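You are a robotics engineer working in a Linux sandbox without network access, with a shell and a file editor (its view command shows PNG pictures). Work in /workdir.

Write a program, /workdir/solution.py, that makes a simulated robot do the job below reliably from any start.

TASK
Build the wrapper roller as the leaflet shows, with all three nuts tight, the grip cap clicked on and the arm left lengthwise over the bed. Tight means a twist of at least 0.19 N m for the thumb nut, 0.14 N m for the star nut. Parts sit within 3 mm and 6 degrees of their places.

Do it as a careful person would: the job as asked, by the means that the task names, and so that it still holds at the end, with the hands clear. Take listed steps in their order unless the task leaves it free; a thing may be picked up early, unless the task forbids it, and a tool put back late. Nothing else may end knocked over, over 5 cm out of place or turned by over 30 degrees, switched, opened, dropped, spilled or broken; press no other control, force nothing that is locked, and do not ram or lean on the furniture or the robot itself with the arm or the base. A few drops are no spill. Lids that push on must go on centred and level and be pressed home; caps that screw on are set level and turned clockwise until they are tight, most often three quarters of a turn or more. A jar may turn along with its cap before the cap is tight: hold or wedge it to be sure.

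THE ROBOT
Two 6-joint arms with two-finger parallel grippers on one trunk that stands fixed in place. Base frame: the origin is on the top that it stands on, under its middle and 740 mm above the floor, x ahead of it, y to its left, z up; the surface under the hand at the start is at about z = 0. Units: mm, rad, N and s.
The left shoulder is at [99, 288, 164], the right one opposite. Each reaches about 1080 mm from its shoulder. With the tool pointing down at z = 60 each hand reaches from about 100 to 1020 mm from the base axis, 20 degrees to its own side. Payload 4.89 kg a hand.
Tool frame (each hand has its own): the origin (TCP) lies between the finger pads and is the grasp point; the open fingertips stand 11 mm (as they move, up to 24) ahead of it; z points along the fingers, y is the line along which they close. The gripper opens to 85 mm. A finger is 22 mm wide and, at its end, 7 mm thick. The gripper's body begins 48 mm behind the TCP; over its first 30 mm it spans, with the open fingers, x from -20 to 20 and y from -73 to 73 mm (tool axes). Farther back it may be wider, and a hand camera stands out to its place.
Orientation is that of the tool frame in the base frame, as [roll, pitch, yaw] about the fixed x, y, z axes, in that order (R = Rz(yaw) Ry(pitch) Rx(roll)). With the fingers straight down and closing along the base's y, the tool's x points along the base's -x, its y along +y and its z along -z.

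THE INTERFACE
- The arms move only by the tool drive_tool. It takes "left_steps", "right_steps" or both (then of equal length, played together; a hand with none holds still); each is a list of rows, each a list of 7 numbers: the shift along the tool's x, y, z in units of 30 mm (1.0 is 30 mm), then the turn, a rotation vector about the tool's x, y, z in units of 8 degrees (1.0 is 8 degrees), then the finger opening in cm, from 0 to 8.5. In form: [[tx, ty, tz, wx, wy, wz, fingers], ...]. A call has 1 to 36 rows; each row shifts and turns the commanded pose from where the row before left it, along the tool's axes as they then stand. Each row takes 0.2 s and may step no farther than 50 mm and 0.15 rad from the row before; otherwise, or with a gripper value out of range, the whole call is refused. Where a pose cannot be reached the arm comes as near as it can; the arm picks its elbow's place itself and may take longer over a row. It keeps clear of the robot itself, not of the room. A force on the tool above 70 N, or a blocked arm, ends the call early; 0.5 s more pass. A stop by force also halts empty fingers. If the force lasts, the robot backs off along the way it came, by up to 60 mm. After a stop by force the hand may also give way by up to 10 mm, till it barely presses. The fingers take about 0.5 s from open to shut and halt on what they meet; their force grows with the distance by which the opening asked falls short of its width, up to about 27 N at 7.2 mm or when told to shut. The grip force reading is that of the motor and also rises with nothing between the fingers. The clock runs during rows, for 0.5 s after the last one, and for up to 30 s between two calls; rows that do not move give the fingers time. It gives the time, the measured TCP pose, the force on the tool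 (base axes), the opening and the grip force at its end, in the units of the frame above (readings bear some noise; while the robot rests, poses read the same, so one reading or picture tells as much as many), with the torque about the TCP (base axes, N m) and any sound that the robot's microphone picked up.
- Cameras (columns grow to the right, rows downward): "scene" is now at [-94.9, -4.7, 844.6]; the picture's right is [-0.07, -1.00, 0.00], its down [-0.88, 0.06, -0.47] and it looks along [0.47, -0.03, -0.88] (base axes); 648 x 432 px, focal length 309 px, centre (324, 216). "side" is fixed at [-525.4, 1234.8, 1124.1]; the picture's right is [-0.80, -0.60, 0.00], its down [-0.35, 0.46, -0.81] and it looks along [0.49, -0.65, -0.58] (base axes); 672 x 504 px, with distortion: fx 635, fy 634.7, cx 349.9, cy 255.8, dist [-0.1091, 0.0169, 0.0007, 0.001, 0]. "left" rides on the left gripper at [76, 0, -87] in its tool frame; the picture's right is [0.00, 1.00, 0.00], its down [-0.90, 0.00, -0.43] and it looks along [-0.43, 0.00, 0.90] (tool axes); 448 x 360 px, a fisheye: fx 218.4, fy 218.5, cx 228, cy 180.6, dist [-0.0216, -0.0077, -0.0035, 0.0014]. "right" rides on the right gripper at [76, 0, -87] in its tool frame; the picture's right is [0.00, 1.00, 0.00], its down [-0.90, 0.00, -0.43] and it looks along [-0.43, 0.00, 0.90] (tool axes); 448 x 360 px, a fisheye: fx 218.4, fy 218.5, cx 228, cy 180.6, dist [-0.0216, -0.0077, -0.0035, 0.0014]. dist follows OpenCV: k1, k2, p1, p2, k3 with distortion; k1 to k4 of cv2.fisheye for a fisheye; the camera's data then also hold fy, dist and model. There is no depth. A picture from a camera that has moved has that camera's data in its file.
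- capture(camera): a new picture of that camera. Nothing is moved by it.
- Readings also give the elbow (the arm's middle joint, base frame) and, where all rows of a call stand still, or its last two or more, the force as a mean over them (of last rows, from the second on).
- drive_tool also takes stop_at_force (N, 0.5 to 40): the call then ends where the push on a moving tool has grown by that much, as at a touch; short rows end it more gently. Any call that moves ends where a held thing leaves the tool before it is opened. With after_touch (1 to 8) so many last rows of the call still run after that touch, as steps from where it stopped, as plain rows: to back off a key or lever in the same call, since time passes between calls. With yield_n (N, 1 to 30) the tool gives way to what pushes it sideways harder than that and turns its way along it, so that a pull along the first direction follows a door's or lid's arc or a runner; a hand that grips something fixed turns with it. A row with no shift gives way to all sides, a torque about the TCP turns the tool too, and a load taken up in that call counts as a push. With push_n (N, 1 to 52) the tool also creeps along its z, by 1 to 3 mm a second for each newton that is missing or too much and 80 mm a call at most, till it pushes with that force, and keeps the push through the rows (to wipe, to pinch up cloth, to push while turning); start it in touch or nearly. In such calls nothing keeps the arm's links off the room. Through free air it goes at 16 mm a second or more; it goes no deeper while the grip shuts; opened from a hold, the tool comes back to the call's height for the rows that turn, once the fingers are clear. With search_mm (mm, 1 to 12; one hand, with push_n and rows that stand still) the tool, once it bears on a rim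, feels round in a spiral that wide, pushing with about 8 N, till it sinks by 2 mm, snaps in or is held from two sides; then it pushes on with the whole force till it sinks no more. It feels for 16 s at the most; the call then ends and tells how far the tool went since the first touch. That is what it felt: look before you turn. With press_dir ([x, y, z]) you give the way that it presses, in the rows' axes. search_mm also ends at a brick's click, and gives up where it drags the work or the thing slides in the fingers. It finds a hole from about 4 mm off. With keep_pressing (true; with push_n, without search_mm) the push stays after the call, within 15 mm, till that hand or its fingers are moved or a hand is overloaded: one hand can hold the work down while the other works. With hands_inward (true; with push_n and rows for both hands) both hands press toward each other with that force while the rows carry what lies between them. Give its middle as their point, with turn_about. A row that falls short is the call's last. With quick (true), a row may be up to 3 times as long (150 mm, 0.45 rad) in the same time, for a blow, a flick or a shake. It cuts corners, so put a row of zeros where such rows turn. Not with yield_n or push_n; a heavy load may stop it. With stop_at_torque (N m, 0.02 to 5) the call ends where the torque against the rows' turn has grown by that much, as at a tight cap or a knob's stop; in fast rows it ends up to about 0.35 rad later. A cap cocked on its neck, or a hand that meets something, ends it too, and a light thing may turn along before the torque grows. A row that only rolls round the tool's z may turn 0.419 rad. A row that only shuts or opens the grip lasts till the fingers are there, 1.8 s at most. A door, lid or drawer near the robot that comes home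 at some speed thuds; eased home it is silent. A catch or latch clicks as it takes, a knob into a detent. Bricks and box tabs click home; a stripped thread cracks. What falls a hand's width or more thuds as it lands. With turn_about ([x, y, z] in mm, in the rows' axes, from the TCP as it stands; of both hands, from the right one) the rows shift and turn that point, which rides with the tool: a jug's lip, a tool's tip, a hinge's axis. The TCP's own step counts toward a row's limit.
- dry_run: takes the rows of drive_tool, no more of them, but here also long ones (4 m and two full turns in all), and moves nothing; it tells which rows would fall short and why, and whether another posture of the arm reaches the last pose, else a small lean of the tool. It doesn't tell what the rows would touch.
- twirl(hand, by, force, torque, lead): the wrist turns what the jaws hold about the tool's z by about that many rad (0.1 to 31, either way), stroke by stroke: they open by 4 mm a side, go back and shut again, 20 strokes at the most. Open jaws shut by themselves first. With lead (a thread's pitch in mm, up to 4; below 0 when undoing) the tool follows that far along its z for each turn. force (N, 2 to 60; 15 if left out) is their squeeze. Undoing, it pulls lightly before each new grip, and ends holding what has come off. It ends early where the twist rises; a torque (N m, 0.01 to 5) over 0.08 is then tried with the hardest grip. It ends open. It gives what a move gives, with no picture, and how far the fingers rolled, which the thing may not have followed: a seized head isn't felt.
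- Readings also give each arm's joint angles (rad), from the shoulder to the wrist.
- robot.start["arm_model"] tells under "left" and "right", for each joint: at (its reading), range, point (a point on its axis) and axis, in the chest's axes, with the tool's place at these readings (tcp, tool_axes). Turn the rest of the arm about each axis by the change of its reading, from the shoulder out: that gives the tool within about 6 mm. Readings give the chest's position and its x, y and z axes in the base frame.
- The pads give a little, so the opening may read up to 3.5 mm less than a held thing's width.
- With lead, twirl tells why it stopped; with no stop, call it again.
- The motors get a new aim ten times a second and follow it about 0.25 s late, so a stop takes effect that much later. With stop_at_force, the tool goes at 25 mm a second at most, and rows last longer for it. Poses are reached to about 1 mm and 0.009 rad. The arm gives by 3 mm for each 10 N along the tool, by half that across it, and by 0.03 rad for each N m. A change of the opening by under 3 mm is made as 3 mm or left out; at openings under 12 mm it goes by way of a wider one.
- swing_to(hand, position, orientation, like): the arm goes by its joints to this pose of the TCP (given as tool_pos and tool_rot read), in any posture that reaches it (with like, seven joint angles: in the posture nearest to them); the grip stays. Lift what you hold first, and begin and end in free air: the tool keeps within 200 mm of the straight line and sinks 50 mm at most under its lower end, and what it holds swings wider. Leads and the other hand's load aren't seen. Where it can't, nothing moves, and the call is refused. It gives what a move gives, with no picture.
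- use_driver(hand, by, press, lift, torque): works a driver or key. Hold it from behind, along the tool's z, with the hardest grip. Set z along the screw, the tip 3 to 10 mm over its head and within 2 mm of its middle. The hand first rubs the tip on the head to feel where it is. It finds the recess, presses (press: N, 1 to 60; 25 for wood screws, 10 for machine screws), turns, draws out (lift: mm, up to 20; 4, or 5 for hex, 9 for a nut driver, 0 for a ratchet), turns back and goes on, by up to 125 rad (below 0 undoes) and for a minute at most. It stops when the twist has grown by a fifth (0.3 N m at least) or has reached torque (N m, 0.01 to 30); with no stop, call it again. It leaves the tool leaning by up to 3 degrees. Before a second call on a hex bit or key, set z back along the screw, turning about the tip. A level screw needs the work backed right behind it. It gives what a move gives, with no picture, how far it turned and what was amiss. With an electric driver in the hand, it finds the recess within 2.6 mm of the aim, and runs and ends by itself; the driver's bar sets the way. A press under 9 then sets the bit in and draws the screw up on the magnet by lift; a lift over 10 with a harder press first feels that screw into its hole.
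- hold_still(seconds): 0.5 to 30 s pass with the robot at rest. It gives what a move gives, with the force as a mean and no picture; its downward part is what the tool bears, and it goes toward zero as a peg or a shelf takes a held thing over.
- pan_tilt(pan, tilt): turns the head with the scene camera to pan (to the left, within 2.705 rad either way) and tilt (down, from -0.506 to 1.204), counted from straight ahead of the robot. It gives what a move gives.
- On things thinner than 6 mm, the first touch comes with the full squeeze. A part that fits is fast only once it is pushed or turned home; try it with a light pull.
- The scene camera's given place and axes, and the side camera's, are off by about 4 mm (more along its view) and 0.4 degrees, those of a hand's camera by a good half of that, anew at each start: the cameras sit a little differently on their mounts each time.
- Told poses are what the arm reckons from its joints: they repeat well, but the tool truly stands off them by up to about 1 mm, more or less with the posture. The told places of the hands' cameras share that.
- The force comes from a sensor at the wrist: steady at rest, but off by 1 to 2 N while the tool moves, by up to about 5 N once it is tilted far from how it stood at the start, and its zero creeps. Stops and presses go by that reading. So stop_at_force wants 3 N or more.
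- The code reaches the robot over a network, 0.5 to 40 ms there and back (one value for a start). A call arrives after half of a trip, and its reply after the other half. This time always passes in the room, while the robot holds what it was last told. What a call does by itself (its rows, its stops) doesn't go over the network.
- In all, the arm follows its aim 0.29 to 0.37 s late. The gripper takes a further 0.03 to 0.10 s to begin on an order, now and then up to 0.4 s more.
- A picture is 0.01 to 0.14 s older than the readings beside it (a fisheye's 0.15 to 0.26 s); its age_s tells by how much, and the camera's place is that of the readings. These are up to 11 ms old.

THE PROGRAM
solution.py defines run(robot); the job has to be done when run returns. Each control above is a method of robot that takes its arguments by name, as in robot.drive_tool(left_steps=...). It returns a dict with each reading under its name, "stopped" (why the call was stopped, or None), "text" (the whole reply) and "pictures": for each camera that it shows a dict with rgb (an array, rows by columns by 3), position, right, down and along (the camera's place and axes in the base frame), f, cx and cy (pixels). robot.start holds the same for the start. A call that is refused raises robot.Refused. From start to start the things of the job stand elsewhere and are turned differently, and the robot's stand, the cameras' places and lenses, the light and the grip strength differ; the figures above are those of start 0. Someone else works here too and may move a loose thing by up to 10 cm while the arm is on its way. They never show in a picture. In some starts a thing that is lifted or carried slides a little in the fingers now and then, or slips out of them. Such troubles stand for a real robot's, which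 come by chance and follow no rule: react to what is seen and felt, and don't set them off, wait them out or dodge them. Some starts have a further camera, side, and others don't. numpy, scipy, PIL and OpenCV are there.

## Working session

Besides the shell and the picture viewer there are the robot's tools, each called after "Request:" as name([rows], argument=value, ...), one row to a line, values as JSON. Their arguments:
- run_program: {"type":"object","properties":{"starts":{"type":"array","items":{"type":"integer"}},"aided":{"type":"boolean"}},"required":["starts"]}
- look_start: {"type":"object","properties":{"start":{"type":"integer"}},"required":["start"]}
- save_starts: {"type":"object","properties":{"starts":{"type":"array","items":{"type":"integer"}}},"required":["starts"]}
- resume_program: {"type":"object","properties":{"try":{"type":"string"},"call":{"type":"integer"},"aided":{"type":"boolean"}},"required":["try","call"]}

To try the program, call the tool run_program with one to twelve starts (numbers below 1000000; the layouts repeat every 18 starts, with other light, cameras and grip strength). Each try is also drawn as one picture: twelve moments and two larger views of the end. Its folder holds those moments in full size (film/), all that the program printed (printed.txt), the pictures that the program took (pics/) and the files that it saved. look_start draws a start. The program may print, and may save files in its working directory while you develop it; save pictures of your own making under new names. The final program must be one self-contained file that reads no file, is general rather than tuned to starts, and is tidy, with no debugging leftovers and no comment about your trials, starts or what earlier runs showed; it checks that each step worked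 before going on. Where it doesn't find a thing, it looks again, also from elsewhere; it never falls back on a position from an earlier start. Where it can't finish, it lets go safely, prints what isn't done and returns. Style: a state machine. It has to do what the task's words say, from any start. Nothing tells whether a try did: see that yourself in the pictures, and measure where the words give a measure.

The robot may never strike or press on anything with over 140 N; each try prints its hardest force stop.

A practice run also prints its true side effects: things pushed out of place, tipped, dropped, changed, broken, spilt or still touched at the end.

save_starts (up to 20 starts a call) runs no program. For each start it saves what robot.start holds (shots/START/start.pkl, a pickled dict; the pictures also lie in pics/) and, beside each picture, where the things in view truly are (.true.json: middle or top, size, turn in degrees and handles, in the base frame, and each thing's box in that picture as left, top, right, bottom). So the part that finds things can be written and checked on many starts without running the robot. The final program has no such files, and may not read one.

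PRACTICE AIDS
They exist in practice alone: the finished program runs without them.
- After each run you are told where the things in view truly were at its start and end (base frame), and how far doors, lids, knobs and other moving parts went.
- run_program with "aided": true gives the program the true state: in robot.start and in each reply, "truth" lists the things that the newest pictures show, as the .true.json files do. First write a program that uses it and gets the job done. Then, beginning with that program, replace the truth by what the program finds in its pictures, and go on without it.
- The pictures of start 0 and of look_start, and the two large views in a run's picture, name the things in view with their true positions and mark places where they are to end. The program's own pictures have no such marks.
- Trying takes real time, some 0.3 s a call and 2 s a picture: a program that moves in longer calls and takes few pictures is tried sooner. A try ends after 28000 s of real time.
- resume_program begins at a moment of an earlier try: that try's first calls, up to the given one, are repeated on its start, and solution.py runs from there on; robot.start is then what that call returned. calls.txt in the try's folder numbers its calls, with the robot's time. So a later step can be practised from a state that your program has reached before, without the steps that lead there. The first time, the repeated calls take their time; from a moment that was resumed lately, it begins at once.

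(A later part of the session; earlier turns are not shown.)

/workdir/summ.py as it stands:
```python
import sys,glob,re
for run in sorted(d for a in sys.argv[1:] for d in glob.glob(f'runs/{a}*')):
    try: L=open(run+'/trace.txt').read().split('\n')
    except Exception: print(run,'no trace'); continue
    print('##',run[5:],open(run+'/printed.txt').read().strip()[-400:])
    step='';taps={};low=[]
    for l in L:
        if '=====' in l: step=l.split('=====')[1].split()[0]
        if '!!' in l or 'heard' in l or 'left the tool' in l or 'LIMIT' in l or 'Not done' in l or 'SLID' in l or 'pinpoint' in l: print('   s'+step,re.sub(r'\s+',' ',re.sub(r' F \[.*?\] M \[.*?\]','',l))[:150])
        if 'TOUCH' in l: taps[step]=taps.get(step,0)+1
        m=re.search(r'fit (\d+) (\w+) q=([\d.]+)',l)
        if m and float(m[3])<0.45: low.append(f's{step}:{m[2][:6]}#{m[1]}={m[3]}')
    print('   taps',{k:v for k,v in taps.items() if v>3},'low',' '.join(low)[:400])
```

Request:
run_program(starts=[45,46,48,49,53,60,51,68])

```text
start 45: the program ran to its end; ended at 1488 s after 868 calls; force stops 0; side effects: none; picture: runs/039_start45/film.png
truly, at the start (base frame, mm): roller bed middle [422.0, -13.0, 30.0], turned -87.0 degrees; swing arm middle [263.0, -75.0, 61.0], turned -92.0 degrees; brass collar middle [217.0, 244.0, 4.0], turned 8.0 degrees; brass collar middle [534.0, 346.0, 4.0], turned -23.0 degrees; brass collar middle [214.0, 126.0, 4.0], turned 24.0 degrees; bearing block middle [161.0, 53.0, 13.0], turned 154.0 degrees; bearing cover middle [393.0, 444.0, 5.0], turned -151.0 degrees; bearing block middle [450.0, 256.0, 13.0], turned 68.0 degrees; bearing cover middle [240.0, 315.0, 5.0], turned -145.0 degrees; dough wiper middle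 [261.0, -372.0, 13.0], turned -7.0 degrees; steel drum middle [501.0, -409.0, 27.0], turned -1.0 degrees; wooden grip middle [399.0, 237.0, 38.0], turned -146.0 degrees; thumb nut middle [409.0, -321.0, 8.0], turned 139.0 degrees; thumb nut middle [482.0, -276.0, 8.0], turned -86.0 degrees; star nut middle [207.0, -444.0, 9.0], turned -143.0 degrees; grip cap middle [324.0, 409.0, 8.0], turned -107.0 degrees
truly, at the end (base frame, mm): roller bed middle [422.0, -13.0, 30.0], turned -87.0 degrees; swing arm middle [429.0, -3.0, 68.0], turned -86.0 degrees; brass collar middle [414.0, 142.0, 14.0], turned -19.0 degrees; brass collar middle [415.0, 142.0, 44.0], turned -49.0 degrees; brass collar middle [214.0, 126.0, 4.0], turned 24.0 degrees; bearing block middle [433.0, -96.0, 34.0], turned 94.0 degrees; bearing cover middle [432.0, -95.0, 53.0], turned 95.0 degrees; bearing block middle [419.0, 90.0, 34.0], turned 94.0 degrees; bearing cover middle [418.0, 90.0, 53.0], turned 94.0 degrees; dough wiper middle [456.0, -1.0, 45.0], turned 94.0 degrees; steel drum middle [426.0, -3.0, 30.0], turned 4.0 degrees; wooden grip middle [399.0, 237.0, 38.0], turned -146.0 degrees; thumb nut middle [375.0, -507.0, 8.0], turned 112.0 degrees; thumb nut middle [441.0, 92.0, 65.0], turned 0.0 degrees; star nut middle [415.0, 142.0, 57.0], turned -58.0 degrees; grip cap middle [324.0, 409.0, 8.0], turned -107.0 degrees
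calls 868 time 1488.2 todo 5

start 46: the program ran to its end; ended at 1000 s after 611 calls; force stops 0; side effects: none; picture: runs/039_start46/film.png
truly, at the start (base frame, mm): roller bed middle [414.0, 46.0, 30.0], turned -84.0 degrees; swing arm middle [252.0, 84.0, 61.0], turned -85.0 degrees; brass collar middle [401.0, 308.0, 4.0], turned -104.0 degrees; brass collar middle [206.0, 381.0, 4.0], turned -138.0 degrees; brass collar middle [549.0, 375.0, 4.0], turned -73.0 degrees; bearing block middle [305.0, 498.0, 13.0], turned 166.0 degrees; bearing cover middle [225.0, 289.0, 5.0], turned -127.0 degrees; bearing block middle [424.0, 359.0, 13.0], turned -70.0 degrees; bearing cover middle [552.0, 473.0, 5.0], turned -89.0 degrees; dough wiper middle [231.0, -384.0, 13.0], turned 4.0 degrees; steel drum middle [479.0, -329.0, 27.0], turned -1.0 degrees; wooden grip middle [359.0, 363.0, 38.0], turned -157.0 degrees; thumb nut middle [372.0, -206.0, 8.0], turned -3.0 degrees; thumb nut middle [406.0, -264.0, 8.0], turned 18.0 degrees; star nut middle [323.0, -264.0, 9.0], turned 179.0 degrees; grip cap middle [355.0, 449.0, 8.0], turned -23.0 degrees
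truly, at the end (base frame, mm): roller bed middle [414.0, 46.0, 30.0], turned -84.0 degrees; swing arm middle [416.0, 54.0, 68.0], turned -84.0 degrees; brass collar middle [398.0, 200.0, 44.0], turned -68.0 degrees; brass collar middle [398.0, 200.0, 14.0], turned 78.0 degrees; brass collar middle [549.0, 375.0, 4.0], turned -73.0 degrees; bearing block middle [403.0, 148.0, 34.0], turned 96.0 degrees; bearing cover middle [225.0, 289.0, 5.0], turned -127.0 degrees; bearing block middle [423.0, -38.0, 34.0], turned -84.0 degrees; bearing cover middle [552.0, 473.0, 5.0], turned -89.0 degrees; dough wiper middle [443.0, 58.0, 45.0], turned 96.0 degrees; steel drum middle [412.0, 59.0, 38.0], turned 15.0 degrees; wooden grip middle [359.0, 363.0, 38.0], turned -157.0 degrees; thumb nut middle [372.0, -206.0, 8.0], turned -3.0 degrees; thumb nut middle [406.0, -264.0, 8.0], turned 18.0 degrees; star nut middle [398.0, 200.0, 57.0], turned -107.0 degrees; grip cap middle [355.0, 449.0, 8.0], turned -23.0 degrees
calls 611 time 1000.3 todo 8

start 48: the program ran to its end; ended at 1322 s after 725 calls; force stops 0; side effects: none; picture: runs/039_start48/film.png
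truly, at the start (base frame, mm): roller bed middle [366.0, -92.0, 30.0], turned -94.0 degrees; swing arm middle [224.0, -94.0, 61.0], turned -89.0 degrees; brass collar middle [63.0, -60.0, 4.0], turned 72.0 degrees; brass collar middle [507.0, 151.0, 4.0], turned -41.0 degrees; brass collar middle [379.0, 390.0, 4.0], turned -128.0 degrees; bearing block middle [385.0, 338.0, 13.0], turned 8.0 degrees; bearing cover middle [497.0, 203.0, 5.0], turned -94.0 degrees; bearing block middle [293.0, 238.0, 13.0], turned 58.0 degrees; bearing cover middle [468.0, 341.0, 5.0], turned -175.0 degrees; dough wiper middle [98.0, -254.0, 13.0], turned 17.0 degrees; steel drum middle [389.0, -477.0, 27.0], turned 12.0 degrees; wooden grip middle [201.0, 377.0, 38.0], turned -65.0 degrees; thumb nut middle [292.0, -336.0, 8.0], turned -52.0 degrees; thumb nut middle [377.0, -329.0, 8.0], turned -96.0 degrees; star nut middle [314.0, -446.0, 9.0], turned -10.0 degrees; grip cap middle [59.0, 86.0, 8.0], turned -136.0 degrees
truly, at the end (base frame, mm): roller bed middle [366.0, -94.0, 30.0], turned -94.0 degrees; swing arm middle [369.0, -85.0, 68.0], turned -94.0 degrees; brass collar middle [376.0, 61.0, 44.0], turned 23.0 degrees; brass collar middle [377.0, 61.0, 14.0], turned -12.0 degrees; brass collar middle [379.0, 390.0, 4.0], turned -128.0 degrees; bearing block middle [360.0, -177.0, 34.0], turned 86.0 degrees; bearing cover middle [360.0, -177.0, 53.0], turned -94.0 degrees; bearing block middle [373.0, 9.0, 34.0], turned 86.0 degrees; bearing cover middle [373.0, 9.0, 53.0], turned 86.0 degrees; dough wiper middle [397.0, -87.0, 45.0], turned 86.0 degrees; steel drum middle [367.0, -83.0, 30.0], turned -4.0 degrees; wooden grip middle [201.0, 377.0, 38.0], turned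 -65.0 degrees; thumb nut middle [389.0, 282.0, 8.0], turned -68.0 degrees; thumb nut middle [395.0, 7.0, 65.0], turned 26.0 degrees; star nut middle [376.0, 61.0, 57.0], turned 57.0 degrees; grip cap middle [59.0, 86.0, 8.0], turned -136.0 degrees
calls 725 time 1321.9 todo 5

start 49: the program ran to its end; ended at 1388 s after 712 calls; force stops 0; side effects: none; picture: runs/039_start49/film.png
truly, at the start (base frame, mm): roller bed middle [406.0, -55.0, 30.0], turned -94.0 degrees; swing arm middle [250.0, -95.0, 61.0], turned -93.0 degrees; brass collar middle [339.0, 301.0, 4.0], turned 32.0 degrees; brass collar middle [271.0, 214.0, 4.0], turned -170.0 degrees; brass collar middle [335.0, 240.0, 4.0], turned -29.0 degrees; bearing block middle [399.0, 376.0, 13.0], turned -84.0 degrees; bearing cover middle [479.0, 214.0, 5.0], turned 12.0 degrees; bearing block middle [626.0, 230.0, 13.0], turned 20.0 degrees; bearing cover middle [508.0, 429.0, 5.0], turned 141.0 degrees; dough wiper middle [248.0, -381.0, 13.0], turned 35.0 degrees; steel drum middle [452.0, -380.0, 27.0], turned 2.0 degrees; wooden grip middle [406.0, 243.0, 38.0], turned -5.0 degrees; thumb nut middle [342.0, -306.0, 8.0], turned 107.0 degrees; thumb nut middle [358.0, -354.0, 8.0], turned -100.0 degrees; star nut middle [381.0, -415.0, 9.0], turned -75.0 degrees; grip cap middle [370.0, 181.0, 8.0], turned -65.0 degrees
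truly, at the end (base frame, mm): roller bed middle [406.0, -55.0, 30.0], turned -94.0 degrees; swing arm middle [404.0, -45.0, 68.0], turned -96.0 degrees; brass collar middle [417.0, 100.0, 44.0], turned 11.0 degrees; brass collar middle [417.0, 100.0, 14.0], turned -178.0 degrees; brass collar middle [335.0, 240.0, 4.0], turned -29.0 degrees; bearing block middle [412.0, 48.0, 34.0], turned -96.0 degrees; bearing cover middle [411.0, 49.0, 53.0], turned -96.0 degrees; bearing block middle [392.0, -137.0, 34.0], turned -96.0 degrees; bearing cover middle [392.0, -136.0, 53.0], turned 85.0 degrees; dough wiper middle [432.0, -47.0, 45.0], turned -96.0 degrees; steel drum middle [402.0, -44.0, 30.0], turned -6.0 degrees; wooden grip middle [406.0, 243.0, 38.0], turned -5.0 degrees; thumb nut middle [342.0, -306.0, 8.0], turned 107.0 degrees; thumb nut middle [433.0, 46.0, 65.0], turned 18.0 degrees; star nut middle [416.0, 100.0, 57.0], turned -4.0 degrees; grip cap middle [370.0, 181.0, 8.0], turned -65.0 degrees
calls 712 time 1388.3 todo 5

start 53: the program ran to its end; ended at 1953 s after 1144 calls; force stops 0; side effects: none; picture: runs/039_start53/film.png
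truly, at the start (base frame, mm): roller bed middle [413.0, 35.0, 30.0], turned -94.0 degrees; swing arm middle [236.0, 33.0, 61.0], turned -86.0 degrees; brass collar middle [500.0, 382.0, 4.0], turned 2.0 degrees; brass collar middle [133.0, 299.0, 4.0], turned -112.0 degrees; brass collar middle [172.0, 235.0, 4.0], turned 164.0 degrees; bearing block middle [510.0, 279.0, 13.0], turned 142.0 degrees; bearing cover middle [341.0, 486.0, 5.0], turned -17.0 degrees; bearing block middle [338.0, 408.0, 13.0], turned -9.0 degrees; bearing cover middle [523.0, 332.0, 5.0], turned -109.0 degrees; dough wiper middle [102.0, -263.0, 13.0], turned 26.0 degrees; steel drum middle [547.0, -304.0, 27.0], turned -20.0 degrees; wooden grip middle [235.0, 510.0, 38.0], turned 158.0 degrees; thumb nut middle [266.0, -165.0, 8.0], turned -77.0 degrees; thumb nut middle [410.0, -200.0, 8.0], turned -113.0 degrees; star nut middle [490.0, -454.0, 9.0], turned -92.0 degrees; grip cap middle [414.0, 325.0, 8.0], turned 27.0 degrees
truly, at the end (base frame, mm): roller bed middle [413.0, 35.0, 30.0], turned -94.0 degrees; swing arm middle [418.0, 43.0, 68.0], turned -94.0 degrees; brass collar middle [425.0, 189.0, 44.0], turned -77.0 degrees; brass collar middle [133.0, 299.0, 4.0], turned -112.0 degrees; brass collar middle [425.0, 188.0, 14.0], turned -156.0 degrees; bearing block middle [422.0, 137.0, 34.0], turned 86.0 degrees; bearing cover middle [341.0, 486.0, 5.0], turned -17.0 degrees; bearing block middle [407.0, -49.0, 34.0], turned -94.0 degrees; bearing cover middle [523.0, 332.0, 5.0], turned -109.0 degrees; dough wiper middle [446.0, 42.0, 45.0], turned 86.0 degrees; steel drum middle [417.0, 44.0, 42.0], turned -152.0 degrees; wooden grip middle [235.0, 510.0, 38.0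], turned 158.0 degrees; thumb nut middle [266.0, -165.0, 8.0], turned -77.0 degrees; thumb nut middle [410.0, -200.0, 8.0], turned -113.0 degrees; star nut middle [425.0, 189.0, 57.0], turned 64.0 degrees; grip cap middle [414.0, 325.0, 8.0], turned 27.0 degrees
calls 1144 time 1953.1 todo 8

start 60: the program ran to its end; ended at 1821 s after 1063 calls; force stops 0; side effects: none; picture: runs/039_start60/film.png
truly, at the start (base frame, mm): roller bed middle [365.0, -10.0, 30.0], turned -90.0 degrees; swing arm middle [211.0, 2.0, 61.0], turned -88.0 degrees; brass collar middle [243.0, 256.0, 4.0], turned -148.0 degrees; brass collar middle [527.0, 319.0, 4.0], turned 50.0 degrees; brass collar middle [315.0, 404.0, 4.0], turned 23.0 degrees; bearing block middle [135.0, -18.0, 13.0], turned -105.0 degrees; bearing cover middle [418.0, 300.0, 5.0], turned -143.0 degrees; bearing block middle [389.0, 238.0, 13.0], turned -76.0 degrees; bearing cover middle [583.0, 390.0, 5.0], turned -19.0 degrees; dough wiper middle [43.0, -133.0, 13.0], turned -37.0 degrees; steel drum middle [419.0, -356.0, 27.0], turned -3.0 degrees; wooden grip middle [256.0, 349.0, 38.0], turned 66.0 degrees; thumb nut middle [300.0, -270.0, 8.0], turned 1.0 degrees; thumb nut middle [351.0, -313.0, 8.0], turned -146.0 degrees; star nut middle [312.0, -439.0, 9.0], turned -33.0 degrees; grip cap middle [219.0, 195.0, 8.0], turned 70.0 degrees
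truly, at the end (base frame, mm): roller bed middle [365.0, -10.0, 30.0], turned -90.0 degrees; swing arm middle [375.0, -1.0, 68.0], turned -87.0 degrees; brass collar middle [365.0, 144.0, 44.0], turned -146.0 degrees; brass collar middle [420.0, 409.0, 4.0], turned 65.0 degrees; brass collar middle [365.0, 145.0, 14.0], turned -37.0 degrees; bearing block middle [368.0, 93.0, 34.0], turned -87.0 degrees; bearing cover middle [368.0, 93.0, 53.0], turned 95.0 degrees; bearing block middle [377.0, -93.0, 34.0], turned -87.0 degrees; bearing cover middle [376.0, -93.0, 53.0], turned -87.0 degrees; dough wiper middle [402.0, 0.0, 45.0], turned -87.0 degrees; steel drum middle [373.0, 1.0, 30.0], turned 3.0 degrees; wooden grip middle [256.0, 349.0, 38.0], turned 66.0 degrees; thumb nut middle [399.0, -92.0, 66.0], turned 70.0 degrees; thumb nut middle [389.0, 94.0, 65.0], turned -48.0 degrees; star nut middle [365.0, 145.0, 57.0], turned 117.0 degrees; grip cap middle [219.0, 195.0, 8.0], turned 70.0 degrees
calls 1063 time 1820.7 todo 3

start 51: the program ran to its end; ended at 503 s after 413 calls; force stops 0; side effects: none; picture: runs/039_start51/film.png
truly, at the start (base frame, mm): roller bed middle [401.0, -270.0, 30.0], turned -89.0 degrees; swing arm middle [221.0, -274.0, 61.0], turned -79.0 degrees; brass collar middle [345.0, 117.0, 4.0], turned -80.0 degrees; brass collar middle [474.0, -5.0, 4.0], turned 34.0 degrees; brass collar middle [563.0, 96.0, 4.0], turned 83.0 degrees; bearing block middle [77.0, -98.0, 13.0], turned 62.0 degrees; bearing cover middle [60.0, -162.0, 5.0], turned 177.0 degrees; bearing block middle [476.0, 144.0, 13.0], turned 63.0 degrees; bearing cover middle [261.0, -18.0, 5.0], turned 1.0 degrees; dough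 wiper middle [274.0, -593.0, 13.0], turned -50.0 degrees; steel drum middle [534.0, -603.0, 27.0], turned -15.0 degrees; wooden grip middle [399.0, 44.0, 38.0], turned 23.0 degrees; thumb nut middle [420.0, -518.0, 8.0], turned -82.0 degrees; thumb nut middle [453.0, -598.0, 8.0], turned -167.0 degrees; star nut middle [323.0, -691.0, 9.0], turned 174.0 degrees; grip cap middle [245.0, 168.0, 8.0], turned -112.0 degrees
truly, at the end (base frame, mm): roller bed middle [401.0, -270.0, 30.0], turned -89.0 degrees; swing arm middle [229.0, -305.0, 61.0], turned -79.0 degrees; brass collar middle [398.0, -115.0, 14.0], turned -138.0 degrees; brass collar middle [474.0, -5.0, 4.0], turned 34.0 degrees; brass collar middle [563.0, 96.0, 4.0], turned 83.0 degrees; bearing block middle [77.0, -98.0, 13.0], turned 62.0 degrees; bearing cover middle [60.0, -162.0, 5.0], turned 177.0 degrees; bearing block middle [476.0, 144.0, 13.0], turned 63.0 degrees; bearing cover middle [261.0, -18.0, 5.0], turned 1.0 degrees; dough wiper middle [274.0, -593.0, 13.0], turned -50.0 degrees; steel drum middle [534.0, -603.0, 27.0], turned -15.0 degrees; wooden grip middle [399.0, 44.0, 38.0], turned 23.0 degrees; thumb nut middle [420.0, -518.0, 8.0], turned -82.0 degrees; thumb nut middle [453.0, -598.0, 8.0], turned -167.0 degrees; star nut middle [323.0, -691.0, 9.0], turned 174.0 degrees; grip cap middle [245.0, 168.0, 8.0], turned -112.0 degrees
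calls 413 time 503.2 todo 14

start 68: the program ran to its end; ended at 1509 s after 876 calls; force stops 0; side effects: none; picture: runs/039_start68/film.png
truly, at the start (base frame, mm): roller bed middle [302.0, -53.0, 30.0], turned -92.0 degrees; swing arm middle [133.0, -94.0, 61.0], turned -83.0 degrees; brass collar middle [141.0, 105.0, 4.0], turned -96.0 degrees; brass collar middle [98.0, 213.0, 4.0], turned -130.0 degrees; brass collar middle [331.0, 420.0, 4.0], turned -94.0 degrees; bearing block middle [35.0, 125.0, 13.0], turned -119.0 degrees; bearing cover middle [247.0, 374.0, 5.0], turned 103.0 degrees; bearing block middle [293.0, 187.0, 13.0], turned -143.0 degrees; bearing cover middle [358.0, 277.0, 5.0], turned -54.0 degrees; dough wiper middle [283.0, -462.0, 13.0], turned -32.0 degrees; steel drum middle [429.0, -410.0, 27.0], turned 19.0 degrees; wooden grip middle [474.0, 334.0, 38.0], turned 61.0 degrees; thumb nut middle [230.0, -363.0, 8.0], turned -100.0 degrees; thumb nut middle [172.0, -324.0, 8.0], turned -135.0 degrees; star nut middle [150.0, -508.0, 9.0], turned 90.0 degrees; grip cap middle [22.0, 262.0, 8.0], turned -123.0 degrees
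truly, at the end (base frame, mm): roller bed middle [302.0, -53.0, 30.0], turned -92.0 degrees; swing arm middle [304.0, -44.0, 68.0], turned -92.0 degrees; brass collar middle [307.0, 102.0, 14.0], turned -38.0 degrees; brass collar middle [98.0, 213.0, 4.0], turned -130.0 degrees; brass collar middle [307.0, 102.0, 44.0], turned 154.0 degrees; bearing block middle [297.0, -136.0, 34.0], turned -92.0 degrees; bearing cover middle [297.0, -136.0, 53.0], turned 88.0 degrees; bearing block middle [305.0, 50.0, 34.0], turned -92.0 degrees; bearing cover middle [304.0, 50.0, 53.0], turned -93.0 degrees; dough wiper middle [332.0, -44.0, 45.0], turned 87.0 degrees; steel drum middle [301.0, -42.0, 30.0], turned 178.0 degrees; wooden grip middle [474.0, 334.0, 38.0], turned 61.0 degrees; thumb nut middle [326.0, 49.0, 65.0], turned -5.0 degrees; thumb nut middle [466.0, -548.0, 8.0], turned -99.0 degrees; star nut middle [307.0, 102.0, 57.0], turned -121.0 degrees; grip cap middle [22.0, 262.0, 8.0], turned -123.0 degrees
calls 876 time 1509.2 todo 5
```

```bash
cd /workdir && python3 summ.py 039 | cut -c1-190
```

```text
## 039_start45 calls 868 time 1488.2 todo 5
   s1 111 165 SLID [ 1.82 -0.2 1.15]
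   s1 122 182 SLID [-0.06 0.02 3.92]
   s1 124 185 SLID [-0.03 -0.03 3.35]
   s1 126 187 SLID [ 0.07 -0.08 3.31]
   s1 128 190 SLID [-0.04 -0.12 2.91]
   s3 199 281 SLID [-0.94 0.96 -0. ]
   s10 455 834 !! Setback the inner thumb nut is not at its seat
   s10 466 857 pinpoint 3 8 None
   s10 507 937 pinpoint 3 12 None
   s10 516 956 pinpoint 3 9 None
   s10 527 980 pinpoint 3 2 None
   s10 539 1011 pinpoint 3 2 None
   s10 550 1033 pinpoint 3 4 None
   s10 782 1324 r drive 7 [375.7, -509.1, 60.6] w 0.0 row 6: the held thing left the tool [cmd=meas] 
   s10 782 1324 !! Setback something has slipped out of the right hand
   s10 794 1340 pinpoint 3 12 ('thumb nut', array([ 374.7 , -506.62, 7.5 ]), array([-0., -0., 1.]))
   s10 794 1340 !! Setback no hand can take the inner thumb nut
   s10 806 1363 pinpoint 3 12 ('thumb nut', array([ 375.52, -506.69, 7.5 ]), array([-0., -0., 1.]))
   s10 806 1363 !! Setback no hand can take the inner thumb nut
   s10 818 1387 pinpoint 3 12 ('thumb nut', array([ 374.68, -507.5 , 7.5 ]), array([-0., -0., 1.]))
   s10 818 1387 !! Setback no hand can take the inner thumb nut
   s10 830 1410 pinpoint 3 12 ('thumb nut', array([ 375.01, -507.5 , 7.5 ]), array([-0., -0., 1.]))
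   s10 830 1410 !! Setback no hand can take the inner thumb nut
   s10 842 1434 pinpoint 3 12 ('thumb nut', array([ 375.67, -507.6 , 7.5 ]), array([ 0., -0., 1.]))
   s10 842 1434 !! Setback no hand can take the inner thumb nut
   s10 854 1457 pinpoint 3 12 ('thumb nut', array([ 375.24, -506.68, 7.5 ]), array([ 0., -0., 1.]))
   s10 854 1457 !! Setback no hand can take the inner thumb nut
   s10 866 1480 pinpoint 3 12 ('thumb nut', array([ 374.84, -506.66, 7.5 ]), array([ 0., -0., 1.]))
   s10 866 1480 !! Setback no hand can take the inner thumb nut
   s10 866 1480 > Not done: inner thumb nut, outer thumb nut, handle collar, grip, grip cap, swing arm along the bed
   taps {'1': 9, '5': 9, '10': 14} low s4:check_#42=0.39 s7:check_#67=0.43 s10:seen_a#98=0.00 s10:seen_a#101=0.00 s10:locate#103=0.40 s10:seen_a#104=0.00
## 039_start46 calls 611 time 1000.3 todo 8
   s  60 81 !! Setback the swing arm did not show well enough to calibrate a camera
   s0 103 145 !! Setback the swing arm did not show well enough to calibrate a camera
   s0 164 226 !! Setback the swing arm did not show well enough to calibrate a camera
   s0 274 371 SLID [-1.16 1.02 0. ]
   s1 301 412 SLID [-0.74 0.29 -1.33]
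   s5 430 680 !! Setback the bearing block is no longer where it was
   s5 442 697 pinpoint 3 11 ('bearing block', array([484.81, 311.66, 13.25]), array([ 0., -0., 1.]))
   s7 511 818 !! Setback the drum is not at its seat
   s7 525 844 pinpoint 3 9 ('drum', array([412.49, 58.87, 38.69]), array([-0.08, 0. , 1. ]))
   s7 525 844 !! Setback no hand can take the drum
   s7 537 865 pinpoint 3 12 ('drum', array([412.57, 58.81, 38.33]), array([-0.08, 0. , 1. ]))
   s7 537 865 !! Setback no hand can take the drum
   s7 549 886 pinpoint 3 9 ('drum', array([412.57, 59.05, 38.33]), array([-0.08, 0. , 1. ]))
   s7 549 886 !! Setback no hand can take the drum
   s7 561 907 pinpoint 3 11 ('drum', array([412.51, 58.87, 38.55]), array([-0.08, 0. , 1. ]))
   s7 561 907 !! Setback no hand can take the drum
   s7 573 928 pinpoint 3 9 ('drum', array([412.42, 58.89, 38.32]), array([-0.07, 0. , 1. ]))
   s7 573 928 !! Setback no hand can take the drum
   s7 585 949 pinpoint 3 11 ('drum', array([412.4 , 58.97, 38.23]), array([-0.08, 0. , 1. ]))
   s7 585 949 !! Setback no hand can take the drum
   s7 597 970 pinpoint 3 11 ('drum', array([412.49, 58.93, 37.99]), array([-0.07, 0. , 1. ]))
   s7 597 970 !! Setback no hand can take the drum
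   s7 609 991 pinpoint 3 10 ('drum', array([412.56, 59.03, 38.35]), array([-0.08, 0. , 1. ]))
   s7 609 991 !! Setback no hand can take the drum
   s7 609 991 > Not done: drum, inner cover, outer cover, inner thumb nut, outer thumb nut, handle collar, grip, grip cap, swing arm along the bed
   taps {} low s:find_m#1=0.38 s0:find_m#2=0.33 s0:find_m#3=0.38 s3:pick#30=0.44 s4:check_#41=0.40 s7:check_#65=0.41 s7:seen_a#71=0.28
## 039_start48 calls 725 time 1321.9 todo 5
   s1 108 170 SLID [ 1.1 -0.37 0.85]
   s10 393 806 !! Setback the inner thumb nut is not at its seat
   s10 404 829 pinpoint 3 9 ('thumb nut', array([ 346.23, -215.75, 17.5 ]), array([0., 0., 1.]))
   s10 409 836 !! Setback the thumb nut is no longer where it was
   s10 424 865 pinpoint 3 12 ('thumb nut', array([ 332.62, -176.73, 22.8 ]), array([ 1., -0., -0.]))
   s10 439 887 !! Setback the thumb nut is no longer where it was
   s10 459 892 !! Setback the left arm has no clear way
   s10 675 1217 !! Setback no hand can take the inner thumb nut
   s10 687 1234 pinpoint 3 12 ('thumb nut', array([390.03, 282.31, 7.5 ]), array([-0., 0., 1.]))
   s10 687 1234 !! Setback no hand can take the inner thumb nut
   s10 699 1259 pinpoint 3 12 ('thumb nut', array([389.76, 282.57, 7.5 ]), array([-0., -0., 1.]))
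   s10 699 1259 !! Setback no hand can take the inner thumb nut
   s10 711 1285 pinpoint 3 12 ('thumb nut', array([389.73, 281.93, 7.5 ]), array([-0., 0., 1.]))
   s10 711 1285 !! Setback no hand can take the inner thumb nut
   s10 723 1310 pinpoint 3 12 ('thumb nut', array([389.28, 282.16, 7.5 ]), array([-0., -0., 1.]))
   s10 723 1310 !! Setback no hand can take the inner thumb nut
   s10 723 1310 > Not done: inner thumb nut, outer thumb nut, handle collar, grip, grip cap, swing arm along the bed
   taps {'10': 13} low s5:check_#43=0.44 s10:seen_a#89=0.00 s10:seen_a#92=0.00 s10:locate#94=0.43 s10:seen_a#95=0.00 s10:pick#97=0.23 s10:check_#114=0.36 s10:check_#122=0.40
## 039_start49 calls 712 time 1388.3 todo 5
   s6 260 491 r drive 7 [253.3, -376.3, 66.2] w 0.0 row 7: the held thing left the tool [cmd=meas] 
   s6 260 491 !! Setback something has slipped out of the right hand
   s6 276 509 pinpoint 3 6 ('wiper', array([ 243.34, -368.75, 7. ]), array([0., 1., 0.]))
   s10 463 908 !! Setback the inner thumb nut is not at its seat
   s10 474 931 pinpoint 3 5 ('thumb nut', array([435.28, 45.79, 65.78]), array([0.04, 0. , 0.98]))
   s10 502 974 !! Setback the inner thumb nut is not at its seat
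   s10 511 989 pinpoint 3 7 ('thumb nut', array([434.73, 45.6 , 66.76]), array([0. , 0.08, 0.97]))
   s10 539 1033 !! Setback the inner thumb nut is not at its seat
   s10 548 1048 pinpoint 3 11 ('thumb nut', array([ 373.82, -176.39, 17.5 ]), array([-0., 0., 1.]))
   s10 555 1065 !! Setback the thumb nut is no longer where it was
   s10 567 1084 pinpoint 3 9 ('thumb nut', array([ 366.97, -134.51, 22.8 ]), array([ 1., 0., -0.]))
   s10 574 1100 !! Setback the thumb nut is no longer where it was
   s10 588 1127 pinpoint 3 12 ('thumb nut', array([382.43, 33.25, 19.59]), array([ 0.66, -0. , 0.75]))
   s10 588 1127 !! Setback no hand can take the inner thumb nut
   s10 602 1161 pinpoint 3 17 ('thumb nut', array([ 370.8 , -152.84, 19.59]), array([ 0.66, -0. , 0.75]))
   s10 602 1161 !! Setback no hand can take the inner thumb nut
   s10 617 1199 pinpoint 3 12 None
   s10 649 1262 pinpoint 3 5 ('thumb nut', array([ 371.52, -138.25, 19.59]), array([0.66, 0. , 0.75]))
   s10 649 1262 !! Setback no hand can take the inner thumb nut
   s10 661 1287 pinpoint 3 12 None
   s10 710 1369 pinpoint 3 9 ('thumb nut', array([ 409.37, -128.16, 17.5 ]), array([-0., -0., -1.]))
   s10 710 1369 !! Setback no hand can take the inner thumb nut
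   s10 710 1369 > Not done: inner thumb nut, outer thumb nut, handle collar, grip, grip cap, swing arm along the bed
   taps {} low s5:check_#43=0.43 s7:check_#66=0.44 s10:check_#90=0.39 s10:locate#101=0.34 s10:locate#106=0.44 s10:locate#107=0.27 s10:seen_a#108=0.43 s10:locate#110=0.26 s10:seen_a#111=0.44 
## 039_start51 calls 413 time 503.2 todo 14
   s  82 115 !! Setback the swing arm did not show well enough to calibrate a camera
   s1 194 296 !! Setback the fingers met something on the way to the swing arm
   s1 210 314 pinpoint 3 9 ('swing arm', array([ 222.53, -296.62, 65.5 ]), array([0., 0., 1.]))
   s1 221 331 !! Setback the swing arm has shifted in the fingers
   s1 234 348 !! Setback the swing arm has shifted in the fingers
   s1 248 367 !! Setback the swing arm has shifted in the fingers
   s1 270 372 !! Setback no hand can take the swing arm
   s1 275 378 !! Setback the right arm did not get there
   s1 331 446 pinpoint 3 9 ('swing arm', array([ 228.86, -304.89, 65.5 ]), array([0., 0., 1.]))
   s1 349 446 !! Setback no hand can take the swing arm
   s1 362 469 pinpoint 3 9 ('swing arm', array([ 228.93, -305.01, 65.65]), array([0., 0., 1.]))
   s1 380 469 !! Setback no hand can take the swing arm
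   s1 393 492 pinpoint 3 9 ('swing arm', array([ 229.01, -304.8 , 65.5 ]), array([0., 0., 1.]))
   s1 411 492 !! Setback no hand can take the swing arm
   s1 411 492 > Not done: swing arm, upper pivot collar, star nut, inner bearing block, outer bearing block, wiper, drum, inner cover, outer cover, inner th
   taps {'1': 4} low s:find_m#2=0.24 s1:check_#16=0.24 s1:check_#18=0.24 s1:check_#20=0.23
## 039_start53 calls 1144 time 1953.1 todo 8
   s  59 79 !! Setback the swing arm did not show well enough to calibrate a camera
   s0 120 172 !! Setback the swing arm did not show well enough to calibrate a camera
   s0 181 256 !! Setback the swing arm did not show well enough to calibrate a camera
   s0 242 339 !! Setback the swing arm did not show well enough to calibrate a camera
   s0 285 404 !! Setback the swing arm did not show well enough to calibrate a camera
   s5 522 859 !! Setback the fingers closed to 0 mm on the bearing block
   s5 534 877 pinpoint 3 12 ('bearing block', array([290.99, 376.46, 13.25]), array([ 0., 0., -1.]))
   s5 577 951 !! Setback the bearing block has shifted in the fingers
   s7 675 1118 !! Setback the drum stuck 11 mm above its seat
   s7 732 1219 !! Setback the drum stuck 10 mm above its seat
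   s7 789 1319 !! Setback the drum stuck 9 mm above its seat
   s7 846 1419 !! Setback the drum stuck 13 mm above its seat
   s7 903 1519 !! Setback the drum stuck 10 mm above its seat
   s7 962 1628 !! Setback the drum stuck 13 mm above its seat
   s7 1019 1728 !! Setback the drum stuck 10 mm above its seat
   s7 1080 1839 !! Setback the drum stuck 9 mm above its seat
   s7 1137 1939 !! Setback the drum stuck 10 mm above its seat
   s7 1137 1939 > Not done: drum, inner cover, outer cover, inner thumb nut, outer thumb nut, handle collar, grip, grip cap, swing arm along the bed
   taps {'5': 6, '7': 279} low s:find_m#1=0.34 s0:find_m#2=0.34 s0:find_m#3=0.34 s0:find_m#4=0.34 s5:check_#50=0.35 s5:pick#51=0.43 s5:check_#52=0.39 s5:check_#54=0.15 s5:check_#56=0.27 s5:c
## 039_start60 calls 1063 time 1820.7 todo 3
   s  80 113 !! Setback the swing arm did not show well enough to calibrate a camera
   s1 173 253 SLID [0.19 0.08 2.07]
   s1 177 258 SLID [-0.6 0.43 -2.5 ]
   s6 368 598 pinpoint 3 5 ('wiper', array([ 42.38, -133.42, 13. ]), array([ 0., -0., 1.]))
   s9 510 818 pinpoint 1 3 None
   s9 521 838 pinpoint 3 9 ('cover', array([583.36, 391.02, 5. ]), array([-0., -0., 1.]))
   s12 720 1304 !! Setback the handle collar stuck 8 mm above its seat
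   s12 743 1350 !! Setback the left arm did not get there
   s12 989 1690 !! Setback no hand can take the handle collar
   s12 1001 1707 pinpoint 3 4 ('collar', array([420.14, 409.24, 4. ]), array([-0., -0., 1.]))
   s12 1001 1707 !! Setback no hand can take the handle collar
   s12 1013 1728 pinpoint 3 5 ('collar', array([420.04, 409.13, 4. ]), array([-0., 0., 1.]))
   s12 1013 1728 !! Setback no hand can take the handle collar
   s12 1025 1749 pinpoint 3 4 ('collar', array([420.22, 409.08, 4. ]), array([0., 0., 1.]))
   s12 1025 1749 !! Setback no hand can take the handle collar
   s12 1037 1770 pinpoint 3 5 ('collar', array([419.99, 408.99, 4. ]), array([-0., 0., 1.]))
   s12 1037 1770 !! Setback no hand can take the handle collar
   s12 1049 1792 pinpoint 3 5 ('collar', array([420.19, 409.15, 4. ]), array([-0., -0., 1.]))
   s12 1049 1792 !! Setback no hand can take the handle collar
   s12 1061 1813 pinpoint 3 4 ('collar', array([420.85, 409.05, 4. ]), array([-0., 0., 1.]))
   s12 1061 1813 !! Setback no hand can take the handle collar
   s12 1061 1813 > Not done: handle collar, grip, grip cap, swing arm along the bed
   taps {'8': 30, '12': 46} low s5:check_#44=0.32 s12:locate#111=0.36 s12:locate#120=0.38
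## 039_start68 calls 876 time 1509.2 todo 5
   s3 187 285 SLID [ 0.68 -1.24 -0. ]
   s10 462 899 !! Setback the inner thumb nut is not at its seat
   s10 473 917 pinpoint 3 7 ('thumb nut', array([ 326.49, -158.6 , 17.5 ]), array([ 0., -0., 1.]))
   s10 480 931 !! Setback the thumb nut is no longer where it was
   s10 492 949 pinpoint 3 0 None
   s10 517 994 pinpoint 1 0 None
   s10 520 999 pinpoint 1 0 None
   s10 529 1016 pinpoint 3 0 None
   s10 538 1034 pinpoint 3 5 None
   s10 551 1044 pinpoint 1 1 None
   s10 584 1098 !! Setback the right arm did not get there
   s10 814 1396 !! Setback no hand can take the inner thumb nut
   s10 826 1412 pinpoint 3 12 ('thumb nut', array([ 466.01, -549.73, 7.5 ]), array([0., 0., 1.]))
   s10 826 1412 !! Setback no hand can take the inner thumb nut
   s10 838 1435 pinpoint 3 12 ('thumb nut', array([ 466.32, -549.37, 7.5 ]), array([0., 0., 1.]))
   s10 838 1435 !! Setback no hand can take the inner thumb nut
   s10 850 1457 pinpoint 3 12 ('thumb nut', array([ 466.4 , -548.96, 7.5 ]), array([-0., -0., 1.]))
   s10 850 1457 !! Setback no hand can take the inner thumb nut
   s10 862 1479 pinpoint 3 12 ('thumb nut', array([ 466.31, -548.89, 7.5 ]), array([ 0., -0., 1.]))
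   s10 862 1479 !! Setback no hand can take the inner thumb nut
   s10 874 1502 pinpoint 3 12 ('thumb nut', array([ 465.51, -548.93, 7.5 ]), array([ 0., -0., 1.]))
   s10 874 1502 !! Setback no hand can take the inner thumb nut
   s10 874 1502 > Not done: inner thumb nut, outer thumb nut, handle collar, grip, grip cap, swing arm along the bed
   taps {'10': 16} low s5:check_#44=0.36 s10:seen_a#93=0.00 s10:locate#94=0.42 s10:locate#95=0.38 s10:seen_a#96=0.00 s10:locate#97=0.38 s10:locate#98=0.28 s10:seen_a#99=0.00 s10:locate#106=0
```

```bash
cd /workdir && for r in 45 48 49 68; do echo "## $r"; sed -n '/===== 10 /,/SEARCH wall/p' runs/039_start$r/trace.txt | grep "fit\|PLAN\|tap\|off seat\|!!" | cut -c1-165 | awk '/tap/{n++; if(n>3) next} {print}' | head -24; done
```

```text
## 45
399   682 PLAN right part [ 481.85 -275.46   -0.  ] grasp [ 0.    0.   28.74  0.    0.    0.  ] pick [  1.43 425.22  -0.     0.    -1.43] goal [  0.   0.   0.   0.  
402   687    fit 91 pick q=0.73 w=0.71 seen=1.00 d= [-0.9  0.   0.  -0.  -0.  -0. ] at [ 480.95 -275.46   -0.  ] -0.0
406   693    fit 92 check_hold q=0.50 w=0.42 seen=0.78 d= [ 0.43  0.01 -0.   -0.   -0.   -0.02] at [ 480.52 -275.99   -0.  ] 0.0
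410   701    fit 93 check_hold q=0.65 w=0.61 seen=0.78 d= [-0.32  0.01  0.   -0.    0.    0.  ] at [439.31  91.23  97.7 ] 94.1
410   701    fit 94 locate q=0.69 w=0.65 seen=0.16 d= [-0.17 -0.41 -0.   -0.   -0.    0.97] at [415.07 141.85  17.87] -85.6
410   701    fit 95 locate q=0.69 w=0.64 seen=0.21 d= [ 0.01  0.   -0.01 -0.    0.    0.01] at [415.07 141.83  17.88] -85.6
412   705      > tap [0. 0.] [-0.3 -0.4] 6.7
449   825    fit 96 locate q=0.60 w=0.51 seen=0.22 d= [ 0.18  0.99 -0.04 -0.    0.    0.29] at [415.03 141.55  17.93] -85.3
449   825    fit 97 locate q=0.60 w=0.52 seen=0.18 d= [ 0.    0.03 -0.13  0.   -0.   -0.  ] at [415.12 141.45  18.06] -85.3
449   825    fit 98 seen_at_seat q=0.00 w=0.00 seen=0.00 d= [ 0.  0. -0.  0. -0.  0.] at [439.25  93.4   57.36] 112.9
449   825      > off seat [  -2.15   -1.83    0.      0.     -0.   -161.78]
452   827    fit 99 locate q=0.52 w=0.36 seen=0.15 d= [ 0.05 -0.53 -0.39  0.   -0.   -0.11] at [415.84 140.09  18.46] -86.2
452   827    fit 100 locate q=0.47 w=0.24 seen=0.15 d= [-0.71 -0.14 -1.12  0.    0.    0.  ] at [416.14 139.86  19.63] -86.2
452   827    fit 101 seen_at_seat q=0.00 w=0.00 seen=0.00 d= [ 0. -0.  0. -0. -0.  0.] at [439.16  88.03  57.36] 112.0
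452   827      > off seat [   1.84   -2.1     0.     -0.     -0.   -161.78]
455   834    fit 102 locate q=0.53 w=0.49 seen=0.39 d= [-2.82  1.05 -2.87 -0.    0.    0.07] at [414.37 140.99  22.92] -87.0
455   834    fit 103 locate q=0.40 w=0.39 seen=0.45 d= [-4.44 -2.51 -5.47  0.    0.   -0.02] at [415.32 137.9   31.18] -87.0
455   834    fit 104 seen_at_seat q=0.00 w=0.00 seen=0.00 d= [ 0.  0.  0.  0. -0.  0.] at [435.01  91.1   57.36] 111.2
455   834      > off seat [   1.67   -1.85    0.      0.     -0.   -161.78]
455   834   !! Setback the inner thumb nut is not at its seat
554  1039 PLAN right part [ 409.64 -321.88    0.  ] grasp [ 0.    0.   28.74  0.    0.    0.  ] pick [ -5.98 337.41  -0.     0.     5.98] goal [ -0.   0.   0.   0.  
557  1044    fit 105 pick q=0.72 w=0.69 seen=1.00 d= [-0.83  0.2  -0.    0.    0.   -0.  ] at [ 408.81 -320.81   -0.  ] -0.0
561  1049    fit 106 check_hold q=0.53 w=0.45 seen=0.77 d= [ 0.62  0.02 -0.   -0.   -0.   -0.03] at [ 408.19 -321.38   -0.  ] 0.0
571  1063 PLAN right part [ 375.   -508.96   -0.  ] grasp [ 0.    0.   28.74  0.    0.    0.  ] pick [-39.95 298.53   0.     0.    -0.05] goal [ -0.   0.   0.   0.  
## 48
334   642 PLAN right part [ 376.9  -329.23   -0.  ] grasp [ 0.    0.   28.74  0.    0.    0.  ] pick [ -8.01 300.97  -0.     0.   -22.  ] goal [   0.    0.    0.   -
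337   646    fit 82 pick q=0.82 w=0.80 seen=1.00 d= [-0.74 -0.3  -0.   -0.   -0.   -0.  ] at [ 375.29 -327.78   -0.  ] -30.0
341   652    fit 83 check_hold q=0.47 w=0.44 seen=0.68 d= [ 0.16 -0.01 -0.    0.   -0.   -0.01] at [ 375.25 -327.52    0.  ] -30.0
345   662    fit 84 check_hold q=0.60 w=0.59 seen=0.69 d= [-0.86  0.01 -0.   -0.    0.    0.02] at [396.21  10.08  98.4 ] 102.6
345   662    fit 85 locate q=0.78 w=0.68 seen=0.24 d= [ 0.07  0.18 -0.   -0.    0.   -0.27] at [376.36  62.09  18.23] -92.6
345   662    fit 86 locate q=0.74 w=0.48 seen=0.26 d= [ 0.48  0.24 -0.01 -0.   -0.    0.03] at [376.56  61.56  18.24] -92.5
347   667      > tap [0. 0.] [-0.4  0. ] 6.6
387   796    fit 87 locate q=0.63 w=0.58 seen=0.17 d= [-0.    0.46 -0.04 -0.    0.   -0.06] at [375.52  62.27  18.29] -91.8
387   796    fit 88 locate q=0.67 w=0.63 seen=0.12 d= [ 0.13  0.08 -0.13 -0.   -0.    0.  ] at [375.69  61.86  18.42] -91.8
387   796    fit 89 seen_at_seat q=0.00 w=0.00 seen=0.00 d= [0. 0. 0. 0. 0. 0.] at [393.98   7.31  57.72] 95.0
387   796      > off seat [   2.05   -1.93   -0.     -0.      0.   -173.2 ]
390   800    fit 90 locate q=0.56 w=0.38 seen=0.11 d= [-0.21  0.05 -0.39  0.   -0.    0.25] at [376.62  60.35  18.82] -92.3
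390   800    fit 91 locate q=0.64 w=0.56 seen=0.15 d= [-1.53 -0.3  -1.12  0.   -0.    0.  ] at [377.25  59.45  19.99] -92.3
390   800    fit 92 seen_at_seat q=0.00 w=0.00 seen=0.00 d= [0. 0. 0. 0. 0. 0.] at [394.44   6.37  57.72] 94.5
390   800      > off seat [   2.01   -1.85   -0.     -0.      0.   -173.2 ]
393   806    fit 93 locate q=0.54 w=0.49 seen=0.24 d= [-3.86 -1.49 -2.87  0.   -0.   -1.03] at [376.72  58.55  23.28] -93.4
393   806    fit 94 locate q=0.43 w=0.39 seen=0.10 d= [-4.39 -4.84 -5.47 -0.   -0.   -0.  ] at [377.38  46.95  31.55] -93.4
393   806    fit 95 seen_at_seat q=0.00 w=0.00 seen=0.00 d= [ 0.  0.  0. -0. -0.  0.] at [389.29   6.41  57.72] 93.5
393   806      > off seat [   1.53   -1.38   -0.     -0.      0.   -173.2 ]
393   806   !! Setback the inner thumb nut is not at its seat
406   829 PLAN left part [ 346.23 -215.75   10.  ] grasp [ 0.    0.   28.74  0.    0.    0.  ] pick [-54.7  684.14   0.     0.   -65.31] goal [0. 0. 0. 0. 0. 0.] cpu
409   836    fit 97 pick q=0.23 w=0.20 seen=1.00 d= [ 0.85  0.46  0.   -0.    0.    0.  ] at [ 336.59 -204.8    10.  ] -120.0
409   836   !! Setback the thumb nut is no longer where it was
435   874 PLAN left part [ 340.12 -176.87   22.8 ] grasp [13.61  0.   26.41  0.   45.    0.  ] pick [-69.17 583.85 -20.42  41.02  60.44] goal [ 0. -0.  0. -0.  0. 80
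## 49
403   736 PLAN right part [ 358.48 -354.57   -0.  ] grasp [ 0.    0.   28.74  0.    0.    0.  ] pick [-13.65 274.62   0.     0.   -16.36] goal [   0.    0.    0.   -
406   741    fit 89 pick q=0.72 w=0.69 seen=1.00 d= [-0.58 -0.4   0.   -0.   -0.    0.  ] at [ 357.9  -353.21    0.  ] -30.0
410   747    fit 90 check_hold q=0.39 w=0.37 seen=0.69 d= [ 0.02  0.02 -0.    0.   -0.   -0.  ] at [ 357.72 -353.49    0.  ] -30.0
415   758    fit 91 check_hold q=0.55 w=0.52 seen=0.68 d= [-1.09  0.02 -0.   -0.    0.   -0.  ] at [434.05  47.07 100.4 ] 102.0
415   758    fit 92 locate q=0.85 w=0.75 seen=0.36 d= [ 0.57  0.75 -0.   -0.   -0.   -0.81] at [417.33 100.21  18.32] -93.1
415   758    fit 93 locate q=0.83 w=0.76 seen=0.35 d= [-0.04  0.   -0.01 -0.   -0.   -0.04] at [417.36 100.28  18.33] -93.1
417   763      > tap [0. 0.] [-0.3 -0.3] 5.9
457   898    fit 94 locate q=0.62 w=0.60 seen=0.22 d= [ 0.97  1.3  -0.02 -0.   -0.   -0.05] at [417.81 100.09  18.35] -94.8
457   898    fit 95 locate q=0.63 w=0.61 seen=0.29 d= [ 0.12  0.05 -0.07 -0.    0.   -0.  ] at [417.82 100.15  18.42] -94.8
457   898    fit 96 seen_at_seat q=0.54 w=0.48 seen=1.00 d= [-0.57 -0.03 -0.23 -0.05 -0.   -0.01] at [435.47  46.36  57.59] 91.3
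457   898      > off seat [  -0.1     0.04   -0.23   -0.01    0.08 -173.96]
460   901    fit 97 locate q=0.80 w=0.68 seen=0.57 d= [ 0.98 -0.12 -0.2   0.   -0.   -0.27] at [416.97 100.63  18.62] -94.2
460   901    fit 98 locate q=0.73 w=0.62 seen=0.52 d= [ 1.03  0.2  -0.58  0.   -0.   -0.04] at [416.75 101.3   19.21] -94.2
460   901    fit 99 seen_at_seat q=0.62 w=0.54 seen=1.00 d= [ 0.06 -0.04 -0.32 -0.04  0.05 -0.04] at [435.11  47.17  57.49] 91.7
460   901      > off seat [  -0.74   -0.01   -0.32    0.07    0.06 -173.99]
463   908    fit 100 locate q=0.60 w=0.56 seen=0.23 d= [ 5.61  2.38 -1.61  0.   -0.    0.85] at [416.66  99.9   20.93] -93.3
463   908    fit 101 locate q=0.34 w=0.31 seen=0.32 d= [11.03  3.97 -3.85  0.   -0.    0.01] at [415.84 107.8   25.66] -93.1
463   908    fit 102 seen_at_seat q=0.65 w=0.59 seen=1.00 d= [-0.55  0.1   0.02  0.   -0.09 -0.09] at [436.32  45.91  57.84] 91.7
463   908      > off seat [   0.45    1.31    0.02   -0.13   -0.01 -174.04]
463   908   !! Setback the inner thumb nut is not at its seat
476   931 PLAN left part [435.29  45.52  58.45] grasp [ 0.    0.   28.74  0.    0.    0.  ] pick [-29.36 505.74  -1.07  -1.77  -5.21] goal [  0.   0.   0.   0.   0. 
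479   939    fit 104 pick q=0.65 w=0.63 seen=1.00 d= [-1.12 -0.18 -0.33  0.    0.   -0.23] at [435.05  46.22  58.45] -34.8
483   945    fit 105 check_hold q=0.71 w=0.62 seen=0.57 d= [-0.64 -0.01  0.44 -0.   -0.   -0.01] at [435.5   45.77  58.46] -34.8
496   964    fit 106 locate q=0.44 w=0.39 seen=0.33 d= [ 2.57  2.05 -1.61 -0.    0.    0.33] at [417.93 105.47  20.93] -94.6
## 68
401   724 PLAN left part [ 230.63 -363.93   -0.  ] grasp [ 0.    0.   28.74  0.    0.    0.  ] pick [-68.1  790.94  -0.     0.    -6.9 ] goal [  0.   0.   0.   0.   
405   734    fit 86 pick q=0.75 w=0.72 seen=1.00 d= [ 0.28  0.58 -0.   -0.    0.   -0.  ] at [ 230.04 -362.48   -0.  ] -75.0
409   740    fit 87 check_hold q=0.50 w=0.45 seen=0.68 d= [ 0.69  0.   -0.    0.   -0.    0.01] at [ 230.55 -361.62   -0.  ] -75.0
414   752    fit 88 check_hold q=0.77 w=0.75 seen=0.68 d= [-0.81 -0.01  0.   -0.    0.   -0.06] at [330.57  48.25  99.2 ] 28.5
414   752    fit 89 locate q=0.57 w=0.54 seen=0.31 d= [-0.13 -0.44 -0.    0.   -0.    0.77] at [307.09 101.83  17.79] -93.1
414   752    fit 90 locate q=0.61 w=0.60 seen=0.35 d= [ 0.01  0.   -0.01  0.   -0.    0.02] at [307.08 101.8   17.8 ] -93.1
416   756      > tap [0. 0.] [-0.   0.3] 6.7
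456   889    fit 91 locate q=0.56 w=0.55 seen=0.44 d= [ 1.   -0.09 -0.02  0.    0.   -0.25] at [306.37 101.66  17.82] -93.4
456   889    fit 92 locate q=0.61 w=0.54 seen=0.43 d= [-0.2  -1.3  -0.07 -0.   -0.    0.02] at [305.1  101.84  17.89] -93.3
456   889    fit 93 seen_at_seat q=0.00 w=0.00 seen=0.00 d= [ 0.  0.  0.  0. -0.  0.] at [326.    50.61  57.29] 16.6
456   889      > off seat [ -2.11   1.88   0.    -0.    -0.   109.96]
459   892    fit 94 locate q=0.42 w=0.40 seen=0.14 d= [ 0.55 -0.37 -0.2  -0.   -0.    0.28] at [300.52 101.97  18.09] -93.9
459   892    fit 95 locate q=0.38 w=0.34 seen=0.20 d= [-0.13 -0.41 -0.58 -0.   -0.    0.  ] at [300.38 101.35  18.68] -93.9
459   892    fit 96 seen_at_seat q=0.00 w=0.00 seen=0.00 d= [-0.  0.  0.  0. -0.  0.] at [316.62  46.47  57.29] 16.1
459   892      > off seat [  2.11  -1.84  -0.    -0.    -0.   109.96]
462   899    fit 97 locate q=0.38 w=0.35 seen=0.45 d= [-0.8  -0.51 -1.61 -0.    0.   -0.11] at [302.97  98.01  20.41] -86.8
462   899    fit 98 locate q=0.28 w=0.24 seen=0.47 d= [-2.97  0.83 -3.85  0.    0.    0.02] at [306.59  95.02  25.14] -86.8
462   899    fit 99 seen_at_seat q=0.00 w=0.00 seen=0.00 d= [-0.  0.  0.  0. -0.  0.] at [316.62  46.47  57.29] 16.1
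462   899      > off seat [  2.11  -1.84  -0.    -0.    -0.   109.96]
462   899   !! Setback the inner thumb nut is not at its seat
477   926 PLAN right part [ 326.49 -158.6    10.  ] grasp [ 0.    0.   28.74  0.    0.    0.  ] pick [ 23.42 348.56  -0.    -0.   -53.42] goal [   0.    0.    0.   -
480   931   !! Setback the thumb nut is no longer where it was
554  1044 PLAN right part [ 171.45 -324.67   -0.  ] grasp [ -4.19   0.    31.17   0.   -25.     0.  ] pick [  21.36  201.75   15.45  -19.9  -129.09] goal [ -0.  -0. 
557  1052    fit 101 pick q=0.55 w=0.51 seen=1.00 d= [-1.17 -0.46  0.   -0.   -0.    0.  ] at [ 172.03 -324.25    0.  ] -105.0
```

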